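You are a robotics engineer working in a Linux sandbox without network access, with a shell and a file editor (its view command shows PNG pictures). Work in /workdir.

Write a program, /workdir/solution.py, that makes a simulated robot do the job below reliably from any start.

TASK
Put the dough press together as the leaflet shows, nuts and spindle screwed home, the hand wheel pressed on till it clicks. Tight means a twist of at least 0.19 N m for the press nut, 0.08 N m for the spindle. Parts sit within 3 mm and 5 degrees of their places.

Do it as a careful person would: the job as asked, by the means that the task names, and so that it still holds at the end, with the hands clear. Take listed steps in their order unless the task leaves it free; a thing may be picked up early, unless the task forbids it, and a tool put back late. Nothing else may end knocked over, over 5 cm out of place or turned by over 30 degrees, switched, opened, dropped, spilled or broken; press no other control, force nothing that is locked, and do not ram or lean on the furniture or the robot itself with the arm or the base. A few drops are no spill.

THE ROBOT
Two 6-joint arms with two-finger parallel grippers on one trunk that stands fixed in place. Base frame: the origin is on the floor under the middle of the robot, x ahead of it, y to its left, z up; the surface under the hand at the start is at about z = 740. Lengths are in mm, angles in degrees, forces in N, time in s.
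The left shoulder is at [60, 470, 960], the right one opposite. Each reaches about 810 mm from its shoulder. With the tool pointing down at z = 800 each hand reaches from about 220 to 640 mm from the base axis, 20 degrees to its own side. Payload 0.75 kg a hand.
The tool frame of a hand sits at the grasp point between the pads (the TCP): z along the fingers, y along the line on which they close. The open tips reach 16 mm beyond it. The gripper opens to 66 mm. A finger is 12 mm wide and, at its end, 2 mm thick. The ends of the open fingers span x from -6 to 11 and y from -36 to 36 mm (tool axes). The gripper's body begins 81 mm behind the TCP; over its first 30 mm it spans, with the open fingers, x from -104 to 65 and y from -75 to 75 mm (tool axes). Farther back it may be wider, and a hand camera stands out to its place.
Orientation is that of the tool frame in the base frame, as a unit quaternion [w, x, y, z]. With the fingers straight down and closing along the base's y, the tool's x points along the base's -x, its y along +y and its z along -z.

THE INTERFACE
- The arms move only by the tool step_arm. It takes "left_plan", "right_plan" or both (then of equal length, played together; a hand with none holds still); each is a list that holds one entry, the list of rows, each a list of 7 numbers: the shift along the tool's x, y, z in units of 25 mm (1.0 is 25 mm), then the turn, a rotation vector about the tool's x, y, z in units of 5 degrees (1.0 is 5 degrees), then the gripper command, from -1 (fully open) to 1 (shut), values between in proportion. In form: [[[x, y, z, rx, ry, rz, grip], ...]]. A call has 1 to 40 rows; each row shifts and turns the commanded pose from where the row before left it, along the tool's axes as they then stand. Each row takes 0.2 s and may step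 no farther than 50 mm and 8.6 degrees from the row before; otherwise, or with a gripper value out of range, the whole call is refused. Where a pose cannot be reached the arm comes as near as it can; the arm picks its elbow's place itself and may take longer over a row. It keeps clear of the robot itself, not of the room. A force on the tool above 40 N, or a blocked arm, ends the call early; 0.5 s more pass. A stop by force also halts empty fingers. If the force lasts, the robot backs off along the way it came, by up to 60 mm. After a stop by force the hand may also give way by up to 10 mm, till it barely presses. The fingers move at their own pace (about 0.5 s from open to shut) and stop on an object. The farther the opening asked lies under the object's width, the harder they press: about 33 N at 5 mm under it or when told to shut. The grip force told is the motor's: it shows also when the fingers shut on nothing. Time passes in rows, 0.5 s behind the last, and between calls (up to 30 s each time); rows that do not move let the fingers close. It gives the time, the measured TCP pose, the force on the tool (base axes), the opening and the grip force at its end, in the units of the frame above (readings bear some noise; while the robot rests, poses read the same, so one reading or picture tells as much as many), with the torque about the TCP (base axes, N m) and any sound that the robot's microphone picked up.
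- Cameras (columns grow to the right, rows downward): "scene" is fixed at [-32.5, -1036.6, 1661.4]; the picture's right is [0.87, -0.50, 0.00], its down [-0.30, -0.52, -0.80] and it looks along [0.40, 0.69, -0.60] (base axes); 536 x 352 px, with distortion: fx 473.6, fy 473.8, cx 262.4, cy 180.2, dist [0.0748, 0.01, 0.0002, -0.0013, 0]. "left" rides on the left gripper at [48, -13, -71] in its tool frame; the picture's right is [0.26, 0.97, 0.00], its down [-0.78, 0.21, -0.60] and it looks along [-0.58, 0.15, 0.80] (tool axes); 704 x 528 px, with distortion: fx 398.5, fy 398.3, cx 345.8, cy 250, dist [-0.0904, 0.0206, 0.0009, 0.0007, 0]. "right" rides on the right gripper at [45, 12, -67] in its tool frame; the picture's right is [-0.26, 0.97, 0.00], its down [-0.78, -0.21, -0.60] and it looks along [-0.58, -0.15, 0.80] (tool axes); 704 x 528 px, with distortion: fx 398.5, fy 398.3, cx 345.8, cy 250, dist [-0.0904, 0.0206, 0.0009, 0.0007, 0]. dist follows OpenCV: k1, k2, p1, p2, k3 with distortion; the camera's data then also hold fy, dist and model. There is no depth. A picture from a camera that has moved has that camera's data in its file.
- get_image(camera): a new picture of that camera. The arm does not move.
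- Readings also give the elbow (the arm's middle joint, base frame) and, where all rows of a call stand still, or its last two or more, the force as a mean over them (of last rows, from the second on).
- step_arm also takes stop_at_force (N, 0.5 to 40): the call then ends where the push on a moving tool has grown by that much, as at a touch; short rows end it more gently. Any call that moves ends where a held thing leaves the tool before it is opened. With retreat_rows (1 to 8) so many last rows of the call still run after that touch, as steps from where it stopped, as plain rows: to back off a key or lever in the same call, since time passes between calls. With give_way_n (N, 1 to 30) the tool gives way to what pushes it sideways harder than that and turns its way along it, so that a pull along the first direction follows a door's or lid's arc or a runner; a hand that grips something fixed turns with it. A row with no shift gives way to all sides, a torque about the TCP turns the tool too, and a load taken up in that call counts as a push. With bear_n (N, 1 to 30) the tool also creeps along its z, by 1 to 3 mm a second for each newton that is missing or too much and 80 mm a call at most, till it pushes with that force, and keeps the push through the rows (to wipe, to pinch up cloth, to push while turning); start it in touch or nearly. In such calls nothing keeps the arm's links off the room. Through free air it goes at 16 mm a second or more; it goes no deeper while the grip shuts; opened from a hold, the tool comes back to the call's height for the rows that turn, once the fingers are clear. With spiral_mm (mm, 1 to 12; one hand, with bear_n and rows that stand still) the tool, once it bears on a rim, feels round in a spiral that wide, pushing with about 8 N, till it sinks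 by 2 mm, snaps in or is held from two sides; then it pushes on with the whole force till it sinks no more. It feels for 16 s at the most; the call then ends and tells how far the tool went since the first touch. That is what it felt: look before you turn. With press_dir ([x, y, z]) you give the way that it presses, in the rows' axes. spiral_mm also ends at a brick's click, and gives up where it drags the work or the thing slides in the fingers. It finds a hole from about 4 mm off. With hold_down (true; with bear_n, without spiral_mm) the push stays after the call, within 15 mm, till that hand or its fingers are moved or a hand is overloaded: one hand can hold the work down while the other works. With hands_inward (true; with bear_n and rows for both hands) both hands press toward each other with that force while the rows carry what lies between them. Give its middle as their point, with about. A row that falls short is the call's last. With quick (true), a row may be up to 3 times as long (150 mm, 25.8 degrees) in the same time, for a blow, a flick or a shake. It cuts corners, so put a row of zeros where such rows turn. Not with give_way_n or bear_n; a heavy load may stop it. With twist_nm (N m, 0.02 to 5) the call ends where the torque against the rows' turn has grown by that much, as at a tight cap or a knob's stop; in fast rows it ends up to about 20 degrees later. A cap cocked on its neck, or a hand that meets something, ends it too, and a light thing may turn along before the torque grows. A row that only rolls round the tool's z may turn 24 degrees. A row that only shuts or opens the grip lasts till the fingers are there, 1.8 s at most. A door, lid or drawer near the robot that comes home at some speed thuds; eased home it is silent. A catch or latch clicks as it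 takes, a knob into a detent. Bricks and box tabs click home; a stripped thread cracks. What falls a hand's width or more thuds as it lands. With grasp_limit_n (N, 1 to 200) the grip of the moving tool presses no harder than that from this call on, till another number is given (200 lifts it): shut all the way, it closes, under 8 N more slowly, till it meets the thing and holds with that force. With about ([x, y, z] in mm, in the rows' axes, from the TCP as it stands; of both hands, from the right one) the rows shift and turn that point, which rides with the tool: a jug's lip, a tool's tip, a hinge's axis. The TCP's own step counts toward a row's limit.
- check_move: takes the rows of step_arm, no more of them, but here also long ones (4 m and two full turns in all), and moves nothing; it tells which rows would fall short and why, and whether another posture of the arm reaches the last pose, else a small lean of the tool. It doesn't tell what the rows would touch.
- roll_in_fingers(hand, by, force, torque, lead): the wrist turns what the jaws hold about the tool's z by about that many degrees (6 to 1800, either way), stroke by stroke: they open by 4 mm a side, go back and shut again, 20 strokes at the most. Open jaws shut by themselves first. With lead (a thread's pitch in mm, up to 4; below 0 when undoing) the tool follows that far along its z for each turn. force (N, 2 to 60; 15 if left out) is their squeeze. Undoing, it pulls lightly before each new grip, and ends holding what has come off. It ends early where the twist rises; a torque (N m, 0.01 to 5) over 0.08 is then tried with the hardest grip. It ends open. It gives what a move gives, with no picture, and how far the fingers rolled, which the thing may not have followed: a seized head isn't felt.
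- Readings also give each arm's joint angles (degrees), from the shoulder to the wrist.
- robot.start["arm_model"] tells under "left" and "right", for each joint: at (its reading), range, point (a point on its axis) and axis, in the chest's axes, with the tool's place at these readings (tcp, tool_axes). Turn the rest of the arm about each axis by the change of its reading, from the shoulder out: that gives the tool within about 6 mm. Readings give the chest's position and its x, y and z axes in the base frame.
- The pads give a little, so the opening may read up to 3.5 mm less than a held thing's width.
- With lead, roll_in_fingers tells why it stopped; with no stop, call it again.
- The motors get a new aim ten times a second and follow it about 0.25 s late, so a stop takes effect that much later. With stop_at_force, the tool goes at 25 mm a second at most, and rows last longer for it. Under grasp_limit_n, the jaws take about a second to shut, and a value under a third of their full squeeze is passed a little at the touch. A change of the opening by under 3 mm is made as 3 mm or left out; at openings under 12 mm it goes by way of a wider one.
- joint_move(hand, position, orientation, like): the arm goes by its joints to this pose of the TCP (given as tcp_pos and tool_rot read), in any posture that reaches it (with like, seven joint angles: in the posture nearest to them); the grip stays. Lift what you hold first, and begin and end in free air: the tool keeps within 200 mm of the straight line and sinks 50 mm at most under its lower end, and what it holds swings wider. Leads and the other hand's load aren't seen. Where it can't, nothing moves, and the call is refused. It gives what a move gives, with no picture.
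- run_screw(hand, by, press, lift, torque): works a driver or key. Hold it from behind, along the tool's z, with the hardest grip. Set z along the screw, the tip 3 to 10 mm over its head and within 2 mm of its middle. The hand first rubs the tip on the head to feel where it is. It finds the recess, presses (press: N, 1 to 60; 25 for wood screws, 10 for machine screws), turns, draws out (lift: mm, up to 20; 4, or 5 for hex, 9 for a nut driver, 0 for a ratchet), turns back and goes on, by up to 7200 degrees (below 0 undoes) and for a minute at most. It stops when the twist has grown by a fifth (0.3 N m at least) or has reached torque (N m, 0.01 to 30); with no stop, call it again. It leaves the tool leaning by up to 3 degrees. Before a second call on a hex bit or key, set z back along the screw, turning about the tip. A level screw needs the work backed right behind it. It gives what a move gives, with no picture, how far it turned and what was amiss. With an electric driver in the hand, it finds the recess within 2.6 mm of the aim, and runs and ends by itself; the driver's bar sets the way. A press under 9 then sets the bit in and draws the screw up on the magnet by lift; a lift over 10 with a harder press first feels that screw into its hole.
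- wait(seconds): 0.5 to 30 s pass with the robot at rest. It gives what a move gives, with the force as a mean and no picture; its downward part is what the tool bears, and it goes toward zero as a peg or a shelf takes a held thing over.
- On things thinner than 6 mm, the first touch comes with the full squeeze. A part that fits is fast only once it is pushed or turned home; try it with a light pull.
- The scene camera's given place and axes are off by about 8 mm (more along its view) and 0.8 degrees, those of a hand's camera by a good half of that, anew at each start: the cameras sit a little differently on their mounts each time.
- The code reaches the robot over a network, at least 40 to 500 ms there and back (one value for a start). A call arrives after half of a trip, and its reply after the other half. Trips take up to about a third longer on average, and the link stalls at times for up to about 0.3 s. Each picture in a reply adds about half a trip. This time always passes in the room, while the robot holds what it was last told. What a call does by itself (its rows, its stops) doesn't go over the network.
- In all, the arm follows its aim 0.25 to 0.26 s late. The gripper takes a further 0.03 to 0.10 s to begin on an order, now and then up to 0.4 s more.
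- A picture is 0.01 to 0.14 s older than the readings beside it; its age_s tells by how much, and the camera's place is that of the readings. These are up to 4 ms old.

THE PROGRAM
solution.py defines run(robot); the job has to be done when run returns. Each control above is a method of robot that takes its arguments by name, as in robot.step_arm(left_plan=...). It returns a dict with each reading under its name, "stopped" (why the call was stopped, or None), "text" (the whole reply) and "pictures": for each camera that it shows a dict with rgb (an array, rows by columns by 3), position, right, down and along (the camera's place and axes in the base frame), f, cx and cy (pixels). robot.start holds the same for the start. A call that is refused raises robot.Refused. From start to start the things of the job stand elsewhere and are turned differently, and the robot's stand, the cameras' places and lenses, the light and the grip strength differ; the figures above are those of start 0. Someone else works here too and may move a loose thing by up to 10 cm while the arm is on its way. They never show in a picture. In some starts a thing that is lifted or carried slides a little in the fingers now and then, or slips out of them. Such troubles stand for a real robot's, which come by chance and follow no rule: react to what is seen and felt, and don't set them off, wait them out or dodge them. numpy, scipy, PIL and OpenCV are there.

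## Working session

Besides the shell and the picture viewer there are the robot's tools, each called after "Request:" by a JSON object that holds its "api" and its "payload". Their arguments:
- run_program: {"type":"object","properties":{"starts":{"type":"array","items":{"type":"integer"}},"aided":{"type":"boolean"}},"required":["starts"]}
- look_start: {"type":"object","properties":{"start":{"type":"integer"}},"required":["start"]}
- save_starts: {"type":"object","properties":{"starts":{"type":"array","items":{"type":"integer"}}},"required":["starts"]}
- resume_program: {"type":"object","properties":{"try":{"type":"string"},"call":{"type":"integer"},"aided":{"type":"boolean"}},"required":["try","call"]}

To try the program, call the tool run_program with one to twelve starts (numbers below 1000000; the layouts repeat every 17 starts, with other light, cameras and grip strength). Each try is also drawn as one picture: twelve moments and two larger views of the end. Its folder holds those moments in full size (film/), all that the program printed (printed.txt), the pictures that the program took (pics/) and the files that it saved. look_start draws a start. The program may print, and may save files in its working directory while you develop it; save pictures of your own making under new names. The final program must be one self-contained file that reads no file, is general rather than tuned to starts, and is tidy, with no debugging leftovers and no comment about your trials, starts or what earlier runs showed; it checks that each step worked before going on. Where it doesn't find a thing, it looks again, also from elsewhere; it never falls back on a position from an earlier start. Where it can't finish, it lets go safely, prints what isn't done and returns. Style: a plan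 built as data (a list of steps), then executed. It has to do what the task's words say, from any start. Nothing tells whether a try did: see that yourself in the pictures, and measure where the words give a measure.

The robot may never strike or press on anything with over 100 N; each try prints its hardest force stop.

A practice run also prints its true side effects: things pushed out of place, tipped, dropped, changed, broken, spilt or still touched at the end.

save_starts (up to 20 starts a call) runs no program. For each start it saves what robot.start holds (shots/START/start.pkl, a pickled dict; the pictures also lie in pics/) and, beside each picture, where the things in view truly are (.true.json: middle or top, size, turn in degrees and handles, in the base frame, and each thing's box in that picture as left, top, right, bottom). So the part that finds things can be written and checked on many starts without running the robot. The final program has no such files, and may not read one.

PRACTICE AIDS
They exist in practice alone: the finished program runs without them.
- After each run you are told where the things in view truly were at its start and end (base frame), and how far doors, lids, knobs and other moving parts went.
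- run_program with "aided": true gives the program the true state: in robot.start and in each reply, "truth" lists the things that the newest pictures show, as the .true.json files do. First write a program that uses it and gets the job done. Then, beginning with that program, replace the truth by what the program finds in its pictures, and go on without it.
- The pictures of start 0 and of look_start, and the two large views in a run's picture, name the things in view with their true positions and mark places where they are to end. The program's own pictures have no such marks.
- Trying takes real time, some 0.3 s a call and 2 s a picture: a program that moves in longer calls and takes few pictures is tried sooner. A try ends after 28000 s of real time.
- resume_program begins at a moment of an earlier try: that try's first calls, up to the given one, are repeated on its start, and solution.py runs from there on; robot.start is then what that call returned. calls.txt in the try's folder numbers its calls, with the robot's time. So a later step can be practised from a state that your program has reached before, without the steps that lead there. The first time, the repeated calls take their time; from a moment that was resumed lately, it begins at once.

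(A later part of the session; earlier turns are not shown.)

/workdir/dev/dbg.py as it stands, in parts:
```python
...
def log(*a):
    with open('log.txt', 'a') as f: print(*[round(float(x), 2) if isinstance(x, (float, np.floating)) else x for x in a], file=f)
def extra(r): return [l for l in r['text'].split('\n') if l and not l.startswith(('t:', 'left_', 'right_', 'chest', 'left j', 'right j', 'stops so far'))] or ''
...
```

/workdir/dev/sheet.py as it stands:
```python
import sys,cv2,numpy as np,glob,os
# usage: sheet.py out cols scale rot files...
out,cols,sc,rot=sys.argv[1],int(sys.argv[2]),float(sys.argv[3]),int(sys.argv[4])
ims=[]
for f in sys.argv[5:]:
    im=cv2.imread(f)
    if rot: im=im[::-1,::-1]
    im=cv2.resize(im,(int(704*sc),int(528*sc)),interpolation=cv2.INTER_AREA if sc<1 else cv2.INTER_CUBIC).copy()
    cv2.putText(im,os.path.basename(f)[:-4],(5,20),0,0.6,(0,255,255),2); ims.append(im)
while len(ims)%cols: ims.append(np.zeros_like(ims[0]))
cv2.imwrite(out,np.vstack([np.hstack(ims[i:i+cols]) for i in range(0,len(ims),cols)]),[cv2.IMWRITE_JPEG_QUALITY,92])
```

```bash
cd /workdir; X="creep|route|stand left|stand right|truth|^ *send|snap"; for r in 52:10 60:10; do s=${r%:*}; echo "=== $s"; grep -a -n "INJECTED" runs/023_start$s/log.txt | tail -1; L=$(grep -a -n "INJECTED" runs/023_start$s/log.txt | tail -1 | cut -d: -f1); tail -n +$L runs/023_start$s/log.txt | grep -a -v -E "creep|route|stand left|stand right|truth|^ *send|regain" | head -24 | cut -c1-200; done
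```

```text
=== 52
1101:  INJECTED yoke [345.1, -36.4, 929.8] 0.0
  INJECTED yoke [345.1, -36.4, 929.8] 0.0
TROUBLE the yoke slipped out of the fingers
  watch ribbon die (0.7173981700567782, np.float64(0.9178706275092231), np.float64(1.6352687975660012), 149.57380977558495) [-0.69 -0.36 -0.8   0.12 -0.27 -1.86] z 13.2 tcp [-34.35 -19.3  190.59]
  snap s107_watch
  watch barrel (0.9233028655422735, 1, 1.9233028655422735, 143.68207048074018) [ 0.04 -0.17  1.28 -0.06 -0.21  0.  ] z 67.08 tcp [-34.37 -19.33 190.87]
  snap s108_watch
  watch piston (0.7254707371922218, np.float64(0.5453397400525152), np.float64(0.6485882550225149), 66.40167020829799) [ 0.37 -0.49  1.96  0.19  0.17 -0.  ] z 72.76 tcp [-34.31 -19.37 191.06]
  snap s109_watch
  snap s110_lookout
  find yoke [([367.0, -93.0, 756.0], 165, 0.86, 0.94, 1.72, 148.59), ([371.0, -93.0, 743.0], 14, 0.67, 0.94, 1.52, 209.32), ([367.0, -92.0, 761.0], 180, 0.63, 0.92, 1.5, 136.33)]
  loose yoke 165 (0.5403832625481307, np.float64(0.958904109589041), np.float64(1.4786991368430542), 158.08009426934038) [ 2.52 -2.42 -0.03 -0.1  -0.27  0.72]
  find yoke [([366.0, -94.0, 762.0], 173, 0.87, 0.96, 1.75, 153.26), ([376.0, -86.0, 763.0], 180, 0.68, 0.96, 1.62, 145.64), ([384.0, -80.0, 758.0], 180, 0.63, 0.96, 1.56, 142.19)]
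  leaning 170 (0.9186183285803555, np.float64(0.958904109589041), np.float64(1.8775224381693967), 109.69249489458727)
  snap s111_yoke
  measured yoke [366.82 -92.74 752.25] 173 (0.8707253743916246, np.float64(0.958904109589041), np.float64(1.7496294839806654), 153.257340043508) truly [([364.0, -91.0, 752.0], -145.0)]
 fetch yoke -100.0 None
TROUBLE no hand can get at the yoke
  watch ribbon die (0.8092980417345507, np.float64(0.9183673469387755), np.float64(1.7033754017793887), 82.20196905432121) [-0.21 -0.22 -0.1   0.14 -0.16 -2.46] z 13.9 tcp [-126.99   36.92   70.98]
  snap s112_watch
  watch barrel (0, 1, 1.0, 0) [ 0.    0.08 -0.13  0.04  0.08 -0.  ] z 65.67 tcp [-127.1    36.96   70.86]
  snap s113_watch
  watch barrel (0.8573744884587324, 1, 1.8573744884587324, 157.85542374737457) [-0.37 -0.61  0.85 -0.07 -0.1  -0.  ] z 66.65 tcp [-47.64  84.76 177.23]
  snap s114_watch
  watch piston (0.6672918965670189, np.float64(0.5916387467157274), np.float64(1.0085113300253554), 41.68127527763454) [ 0.22  0.04  0.28  0.12 -0.13 -0.  ] z 71.08 tcp [-47.56  84.71 177.54]
=== 60
623:  INJECTED yoke [609.8, -283.6, 887.4] 0.0
  INJECTED yoke [609.8, -283.6, 887.4] 0.0
TROUBLE the yoke slipped out of the fingers
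  watch ribbon die (0, np.float64(0.0), np.float64(0.0), 0) [ 0.04 -0.01 -0.   -0.01 -0.03 -0.04] z 14.0 tcp [-353.32  190.35  144.26]
  snap s050_watch
  watch ribbon die (0, np.float64(0.0), np.float64(0.0), 0) [ 0.04 -0.01 -0.   -0.01 -0.03 -0.04] z 14.0 tcp [-353.35  190.33  144.49]
  snap s051_watch
  watch ribbon die (0.6752257264801389, np.float64(0.9470064404984595), np.float64(1.4892143592381668), 163.37681101124048) [-0.21  0.25 -1.26 -0.45  0.1   0.84] z 12.74 tcp [ 77.7   36.99 172.33]
  snap s052_watch
  watch barrel (0.7506286048176399, 1, 1.7506286048176398, 104.67268590460003) [ 0.07 -0.35  1.25 -0.    0.5   0.  ] z 67.05 tcp [ 77.7   37.   172.23]
  snap s053_watch
  watch piston (0.5428011228690297, np.float64(0.3047099351882935), np.float64(0.6677346784159586), 42.77465318856963) [ 0.6  -0.41 -0.5  -0.08 -0.01  0.  ] z 70.3 tcp [ 77.7   37.01 172.12]
  snap s054_watch
  snap s055_lookout
  find yoke [([624.0, -347.0, 757.0], 176, 0.82, 0.96, 1.7, 148.26), ([625.0, -348.0, 744.0], 0, 0.73, 0.95, 1.67, 205.03), ([625.0, -348.0, 744.0], 3, 0.79, 0.96, 1.66, 206.2)]
  loose yoke 176 (0.7062526640534317, np.float64(0.9360133131889448), np.float64(1.6422659772423764), 158.09982931949222) [ 0.27 -0.5   1.39 -0.37 -0.39 -0.22]
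  find yoke [([624.0, -348.0, 756.0], 180, 0.84, 0.92, 1.74, 158.55), ([624.0, -348.0, 756.0], 180, 0.83, 0.92, 1.73, 158.57), ([624.0, -348.0, 756.0], 180, 0.82, 0.92, 1.73, 158.59)]
  leaning 166 (0.7880672290111643, np.float64(0.9579598413754816), np.float64(1.7409245693731386), 152.1377464498991)
  snap s056_yoke
  measured yoke [ 624.05 -347.66  745.89] 180 (0.8351518975312275, np.float64(0.9190965417313249), np.float64(1.7396593981666624), 158.55128382490864) truly [([630.0, -341.0, 754.0], 28.0)]
 fetch yoke -100.0 None
TROUBLE no hand can get at the yoke
  watch ribbon die (0, np.float64(0.0), np.float64(0.0), 0) [ 0.04 -0.01 -0.   -0.01 -0.03 -0.04] z 14.0 tcp [-347.02  251.9    82.18]
  snap s057_watch
  watch ribbon die (0, np.float64(0.0), np.float64(0.0), 0) [ 0.04 -0.01 -0.   -0.01 -0.03 -0.04] z 14.0 tcp [-346.92  251.95   82.17]
```

```bash
cd /workdir/runs && sed -i "s/^    with open('log.txt', 'a') as f: print(\*\[round(float(x), 2) if isinstance(x, (float, np.floating)) else x for x in a\], file=f)/    tidy = lambda x: round(float(x), 2) if isinstance(x, (float, np.floating)) else tuple(map(tidy, x)) if isinstance(x, tuple) else x\n    with open('log.txt', 'a') as f: print(*map(tidy, a), file=f)/" ../dev/dbg.py; grep -n "tidy" ../dev/dbg.py | cut -c1-80; python ../dev/sheet.py /tmp/a.png 2 0.8 0 023_start52/s110_lookout.jpg 023_start52/s111_yoke.jpg 023_start60/s055_lookout.jpg 023_start60/s056_yoke.jpg
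```

```text
6:    tidy = lambda x: round(float(x), 2) if isinstance(x, (float, np.floating))
7:    with open('log.txt', 'a') as f: print(*map(tidy, a), file=f)
```

View /tmp/a.png

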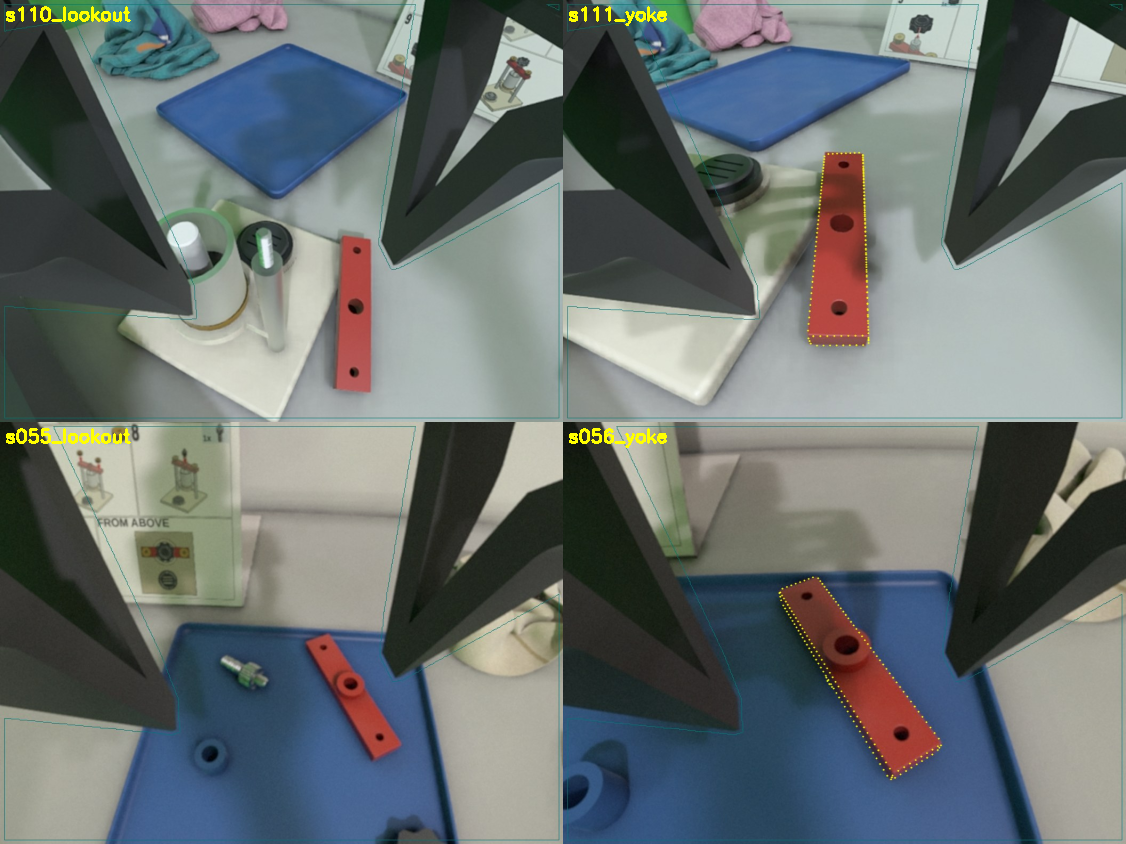

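```bash
cd /workdir && cat > dev/after.sh <<'E'
#!/bin/bash
# after.sh RUN PATTERN NTH LINES
f=/workdir/runs/$1/log.txt; L=$(grep -a -n -E "$2" $f | sed -n "${3}p" | cut -d: -f1)
tail -n +$L $f | grep -a -v -E "creep|route|stand left|stand right|truth|^ *send|regain|snap${X:+|$X}" | sed -E 's/np.float64//g; s/([0-9]\.[0-9][0-9])[0-9]+/\1/g' | head -$4 | cut -c1-${W:-190}
E
chmod +x dev/after.sh; echo == 58; dev/after.sh 023_start58 "TROUBLE the barrel slipped" '$' 14; echo == 61; dev/after.sh 023_start61 "INJECTED" '$' 16; echo == 57;  dev/after.sh 023_start57 "INJECTED" '$' 26; echo == 62; dev/after.sh 023_start62 "INJECTED second nut|TROUBLE the second nut slipped" 1 12
```

```text
== 58
TROUBLE the barrel slipped out of the fingers
  watch noodle die (0, (0.0), (0.0), 0) [-0.03 -0.   -0.03  0.   -0.03 -0.07] z 54.77 tcp [-129.05   -2.5   179.33]
  watch noodle die (0.71, (0.95), (1.66), 173.66) [ 0.59 -0.39 -0.37  0.17  0.01  0.  ] z 54.43 tcp [ 36.38  78.92 174.47]
  watch ribbon die (0.68, (0.89), (1.57), 76.86) [ 0.08 -0.12 -0.1  -0.08  0.39  3.88] z 13.9 tcp [ 36.47  79.08 174.21]
  find barrel [([321.0, 20.0, 783.0], 94, 0.78, 1.0, 1.75, 53.22), ([330.0, -37.0, 779.0], 86, 0.77, 1.0, 1.74, 53.16)]
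  loose barrel 94 (0.17, 1, 1.17, 135.33) [14.4   1.76  4.79  0.03 -5.06  0.31]
  find barrel [([279.0, 30.0, 825.0], 90, 0.63, 1.0, 1.6, 119.38)]
  leaning 90 (0.62, 1, 1.62, 119.69)
  measured barrel [301.24  11.98 825.15] 90 (0.62, 1, 1.59, 119.37) truly [([341.0, -109.0, 766.0], -142.0)]
 fetch barrel -100.0 None
 aside barrel 14.97 left (51, 29) 105.0 90 to 90 [406.89 270.5  769.45] -30.0
  loose barrel 90 (0.32, 1, 1.32, 126.75) [-3.2   2.29 19.54  0.06  2.42  0.  ]
  find barrel [([335.0, 48.0, 792.0], 115, 0.82, 1.0, 1.74, 94.81), ([283.0, 10.0, 752.0], 1, 0.74, 1.0, 1.71, 58.04), ([323.0, -35.0, 781.0], 90, 0.67, 1.0, 1.64, 110.1)]
  leaning 115 (0.81, 1, 1.81, 95.66)
== 61
  INJECTED barrel [341.8, -11.2, 892.3] 0.0
TROUBLE the barrel slipped out of the fingers
  watch noodle die (0.44, (0.46), (0.78), 180.71) [ 0.21  0.13  1.14 -0.26  0.41 -0.  ] z 55.95 tcp [ -0.9   31.59 151.44]
  watch noodle die (0.27, (0.08), (0.35), 130.59) [-0.78 -0.63 -6.16  0.24 -1.   -0.  ] z 48.64 tcp [ 72.93  -0.83 157.28]
  watch noodle die (0.25, (0.07), (0.33), 168.34) [-1.49  0.02 -4.9  -0.37 -0.35  0.  ] z 49.9 tcp [ 24.63 -33.55 198.66]
  watch noodle die (0.20, (0.02), (0.23), 105.67) [ 0.01 -1.32 -4.58  0.87 -0.02 -0.  ] z 50.22 tcp [ 81.26  41.39 191.03]
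  watch ribbon die (0.70, (0.95), (1.40), 149.68) [-0.19  0.19 -0.02  0.29 -0.23 -3.33] z 13.98 tcp [ 81.55  41.22 190.53]
  find noodle die [([393.0, -78.0, 767.0], 139, 0.55, 0.9, 1.33, 41.49), ([370.0, -46.0, 815.0], 175, 0.51, 0.83, 1.31, 67.86), ([360.0, -31.0, 824.0], 89, 0.51, 0.72, 1.2, 76.84)]
  loose noodle die 139 (0.61, (0.91), (1.48), 41.43) [-0.07 -0.2   0.64  0.25  1.95 -2.28]
  find noodle die [([393.0, -79.0, 765.0], 152, 0.57, 0.91, 1.36, 37.98), ([369.0, -45.0, 816.0], 175, 0.53, 0.83, 1.33, 67.86)]
  leaning 140 (0.60, (0.91), (1.48), 39.30)
  measured noodle die [395.53 -83.05 759.87] 139 (0.61, (0.91), (1.48), 41.43) truly [([339.0, -14.0, 803.0], -8.0)]
 fetch noodle die -100.0 None
 aside noodle die 3.79 right (52, 4) 110.0 139 to 90 [412.   160.   769.94] -0.0
  loose noodle die 139 (0.26, (0.0), (0.26), 65.0) [ -1.78 -15.92 -13.31   0.86   7.26  -8.49]
  find noodle die []
== 57
  INJECTED piston [305.0, -39.5, 997.0] 0.0
TROUBLE the piston slipped out of the fingers
  watch ribbon die (0, (0.0), (0.0), 0) [ 0.34  0.33  0.57  0.19  0.46 -0.01] z 14.57 tcp [  1.47  34.76 256.37]
  watch ribbon die (0.77, (0.95), (1.57), 176.35) [ 0.45  0.59  0.16 -0.24  0.08 -1.34] z 14.16 tcp [ 30.78 -90.73 126.64]
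  watch barrel (0.84, 1, 1.84, 157.25) [-0.27  0.62  0.95  0.07 -0.09 -0.  ] z 66.75 tcp [ 30.79 -90.76 126.64]
  find piston []
  find piston []
  find piston []
  find piston []
  find piston []
  find piston []
  find piston []
  find piston []
  find piston [([339.0, 90.0, 792.0], 137, 0.5, 0.9, 1.01, 41.15)]
  loose piston 137 (0.30, (0.89), (0.80), 64.15) [-15.95  -0.44  -0.08   0.01   5.88  -6.2 ]
  find piston []
  leaning 139 (0.30, (0.85), (0.81), 64.00)
  measured piston [342.86  65.04 768.1 ] 137 (0.30, (0.89), (0.80), 64.15) truly [([305.0, -36.0, 843.0], 0.0)]
  find piston []
  find piston [([243.0, -46.0, 776.0], 101, 0.56, 0.93, 1.27, 45.78)]
  loose piston 101 (0.58, (0.93), (1.32), 43.93) [-0.65  0.26 -0.09 -0.08 -0.15  0.03]
  find piston [([243.0, -45.0, 776.0], 101, 0.55, 0.92, 1.23, 46.17), ([241.0, -47.0, 765.0], 101, 0.53, 0.94, 1.23, 46.63)]
  leaning 101 (0.58, (0.93), (1.32), 45.52)
  measured piston [274.16 -41.39 770.39] 101 (0.58, (0.93), (1.32), 43.93) truly [([305.0, -36.0, 843.0], 0.0)]
 fetch piston -100.0 None
 aside piston 10.64 left (43, 5) 110.0 101 to 104 [432.   287.05 767.24] -90.0
== 62
  INJECTED second nut [414.9, -144.5, 864.3] 0.0
TROUBLE the second nut slipped out of the fingers
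 stand [502.39  56.5  285.08] 464.35
 slide plan 48.02 [('r', 1, [-137.0, -83.0], [432.0, -13.0, 214.0]), ('l', 1, [-137.0, 83.0], [329.0, 15.0, 147.0])] 0.0
  find second nut [([526.0, -127.0, 754.0], 90, 0.66, 0.95, 1.6, 48.37), ([538.0, -111.0, 754.0], 90, 0.56, 0.94, 1.49, 41.02), ([384.0, -237.0, 744.0], 19, 0.72, 0.73, 1.37, 31.14)]
  loose second nut 90 (0.83, (0.95), (1.79), 84.75) [ 0.5  -1.58  1.75 -0.07 -4.13 -0.  ]
  find second nut [([526.0, -126.0, 753.0], 90, 0.82, 0.95, 1.77, 84.77), ([527.0, -126.0, 752.0], 89, 0.85, 0.95, 1.72, 83.51), ([539.0, -110.0, 753.0], 90, 0.69, 0.94, 1.61, 69.07)]
  leaning 89 (0.84, (0.95), (1.79), 83.33)
  measured second nut [ 531.3  -119.67  752.33] 90 (0.83, (0.95), (1.79), 84.75) truly [([527.0, -121.0, 753.0], -38.0), ([374.0, -233.0, 751.0], 125.0)]
  slide pitch 44.0 skew 34.86 q [ 37.38  60.51  44.27  39.51  47.3  -62.99] 33.0
  pull miss [-9.1   3.22  1.55] lead [0. 0. 0. 0. 0. 0.] 13.4 [21.5, 13.5, -0.4]
  pull miss [-12.6    9.1    1.74] lead [ 0.37 -0.35  0.3  -0.34  0.64  0.06] 13.6 [22.8, 14.7, -4.3]
```

```bash
cd /workdir && grep -a -E "second nut|slide plan|^ stand \[|=== STEP" runs/023_start62/log.txt | sed -E 's/np.float64//g; s/([0-9]\.[0-9][0-9])[0-9]+/\1/g' | cut -c1-200 | sed -n 12,60p | grep -v "find second nut \[\]" | head -40
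```

```text
  closed second nut 24.3 32.6 [-0.63 -0.24 -0.7   0.01  0.04  0.19]
  held second nut 0.68 61.6 [ 0.82  0.75  0.26 -1.2   1.13  0.  ]
  INJECTED second nut [414.9, -144.5, 864.3] 0.0
TROUBLE the second nut slipped out of the fingers
 stand [502.39  56.5  285.08] 464.35
 slide plan 48.02 [('r', 1, [-137.0, -83.0], [432.0, -13.0, 214.0]), ('l', 1, [-137.0, 83.0], [329.0, 15.0, 147.0])] 0.0
  find second nut [([526.0, -127.0, 754.0], 90, 0.66, 0.95, 1.6, 48.37), ([538.0, -111.0, 754.0], 90, 0.56, 0.94, 1.49, 41.02), ([384.0, -237.0, 744.0], 19, 0.72, 0.73, 1.37, 31.14)]
  loose second nut 90 (0.83, (0.95), (1.79), 84.75) [ 0.5  -1.58  1.75 -0.07 -4.13 -0.  ]
  find second nut [([526.0, -126.0, 753.0], 90, 0.82, 0.95, 1.77, 84.77), ([527.0, -126.0, 752.0], 89, 0.85, 0.95, 1.72, 83.51), ([539.0, -110.0, 753.0], 90, 0.69, 0.94, 1.61, 69.07)]
  measured second nut [ 531.3  -119.67  752.33] 90 (0.83, (0.95), (1.79), 84.75) truly [([527.0, -121.0, 753.0], -38.0), ([374.0, -233.0, 751.0], 125.0)]
 stand [423.41  -3.59 224.19] 257.18
 slide plan 27.76 [('l', 1, [-138.0, 82.0], [330.0, 25.0, 153.0])] 0.0
 stand [330.58  47.61 170.83] 57.64
 slide plan 14.8 [('r', -1, [-22.0, -33.0], [325.0, 27.0, 151.0])] 0.0
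 stand [326.93  20.43 153.97] 0.0
=== STEP 4 look over the right side again t 284.2 cpu 41.8 calls 148
  find second nut [([383.0, -231.0, 744.0], 12, 0.85, 0.77, 1.55, 44.76), ([526.0, -126.0, 755.0], 90, 0.69, 0.94, 1.62, 34.04), ([526.0, -126.0, 755.0], 90, 0.67, 0.94, 1.61, 40.1)]
=== STEP 5 look over the left side again t 313.0 cpu 55.64 calls 166
=== STEP 6 lay the noodle die in the cradle t 355.3 cpu 61.57 calls 185
=== STEP 7 lay the ribbon die in its ring t 515.9 cpu 86.94 calls 266
=== STEP 8 set the barrel on the die t 797.5 cpu 124.93 calls 396
=== STEP 9 put the piston in the barrel t 975.1 cpu 161.77 calls 480
=== STEP 10 put the yoke on the studs t 1117.7 cpu 202.44 calls 548
=== STEP 11 screw the first nut home t 1164.3 cpu 205.64 calls 574
=== STEP 12 screw the second nut home t 1445.2 cpu 224.78 calls 717
 fetch second nut 14.15 ('right', 25.4, (0.0), array([  38.,   26.,  120.,   -8.,   23., -135.]))
  loose second nut 12 (0.23, (0.0), (0.23), 68.80) [-3.04 -5.76  1.15 -0.02 -0.08 -0.34]
  measured second nut [ 374.79 -232.2   751.55] 12 (0.23, (0.0), (0.23), 68.80) truly [([262.0, 13.0, 901.0], -28.0), ([26.0, 206.0, 53.0], -66.0)]
TROUBLE the second nut is nowhere to be seen
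```

View /workdir/runs/023_start62/film.png

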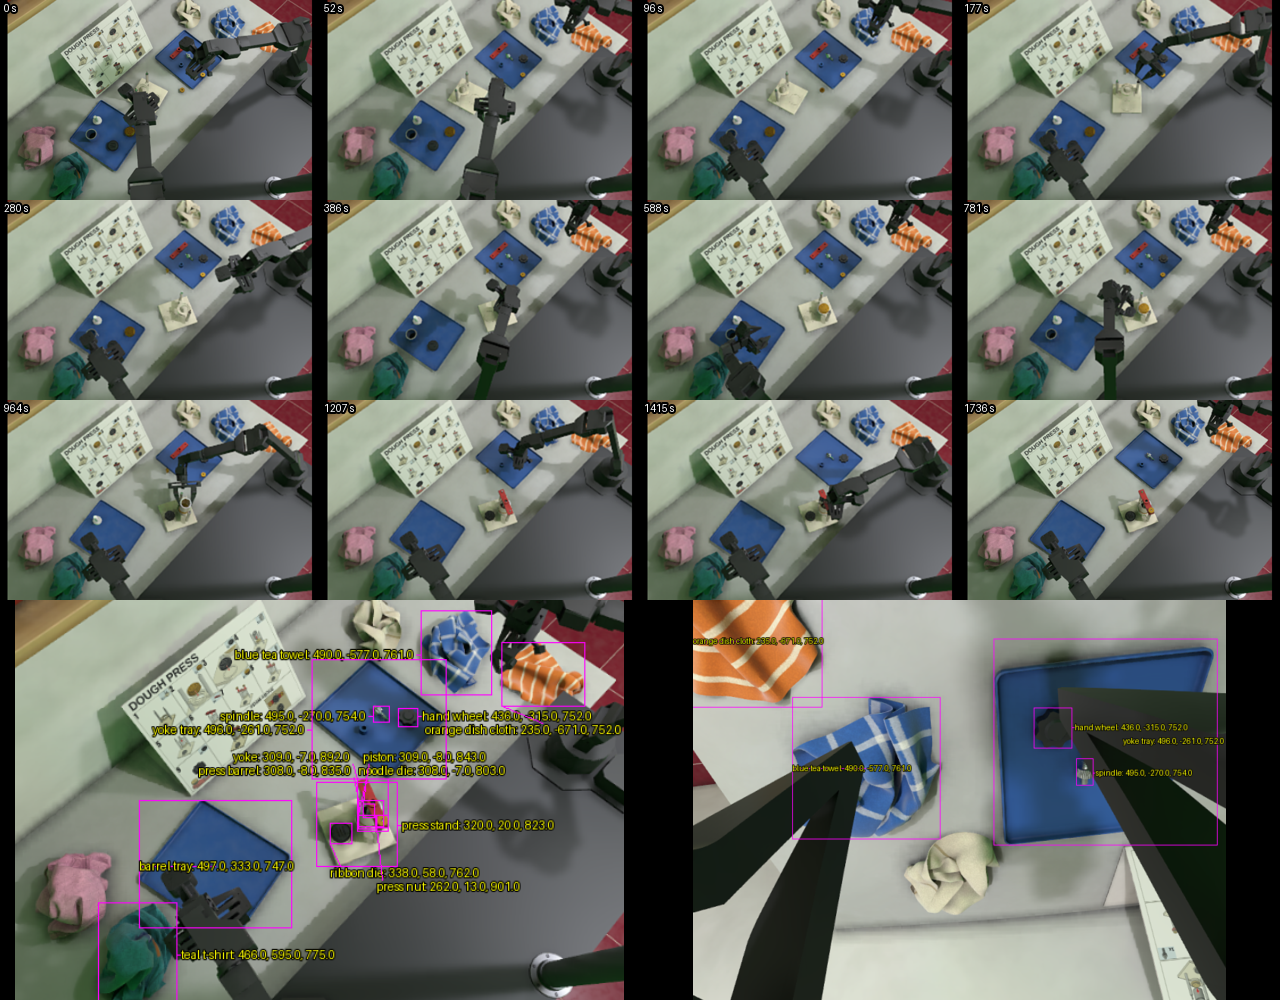

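```bash
cd /workdir; wc -l src/*
```

```text
   167 src/10_math.py
   236 src/20_shapes.py
   198 src/30_view.py
   205 src/40_arm.py
   116 src/50_gauge.py
   115 src/55_things.py
   243 src/60_bench.py
    51 src/65_grips.py
    66 src/70_setup.py
   157 src/75_carry.py
   160 src/80_stand.py
   251 src/85_seat.py
    74 src/90_plan.py
  2039 total
```

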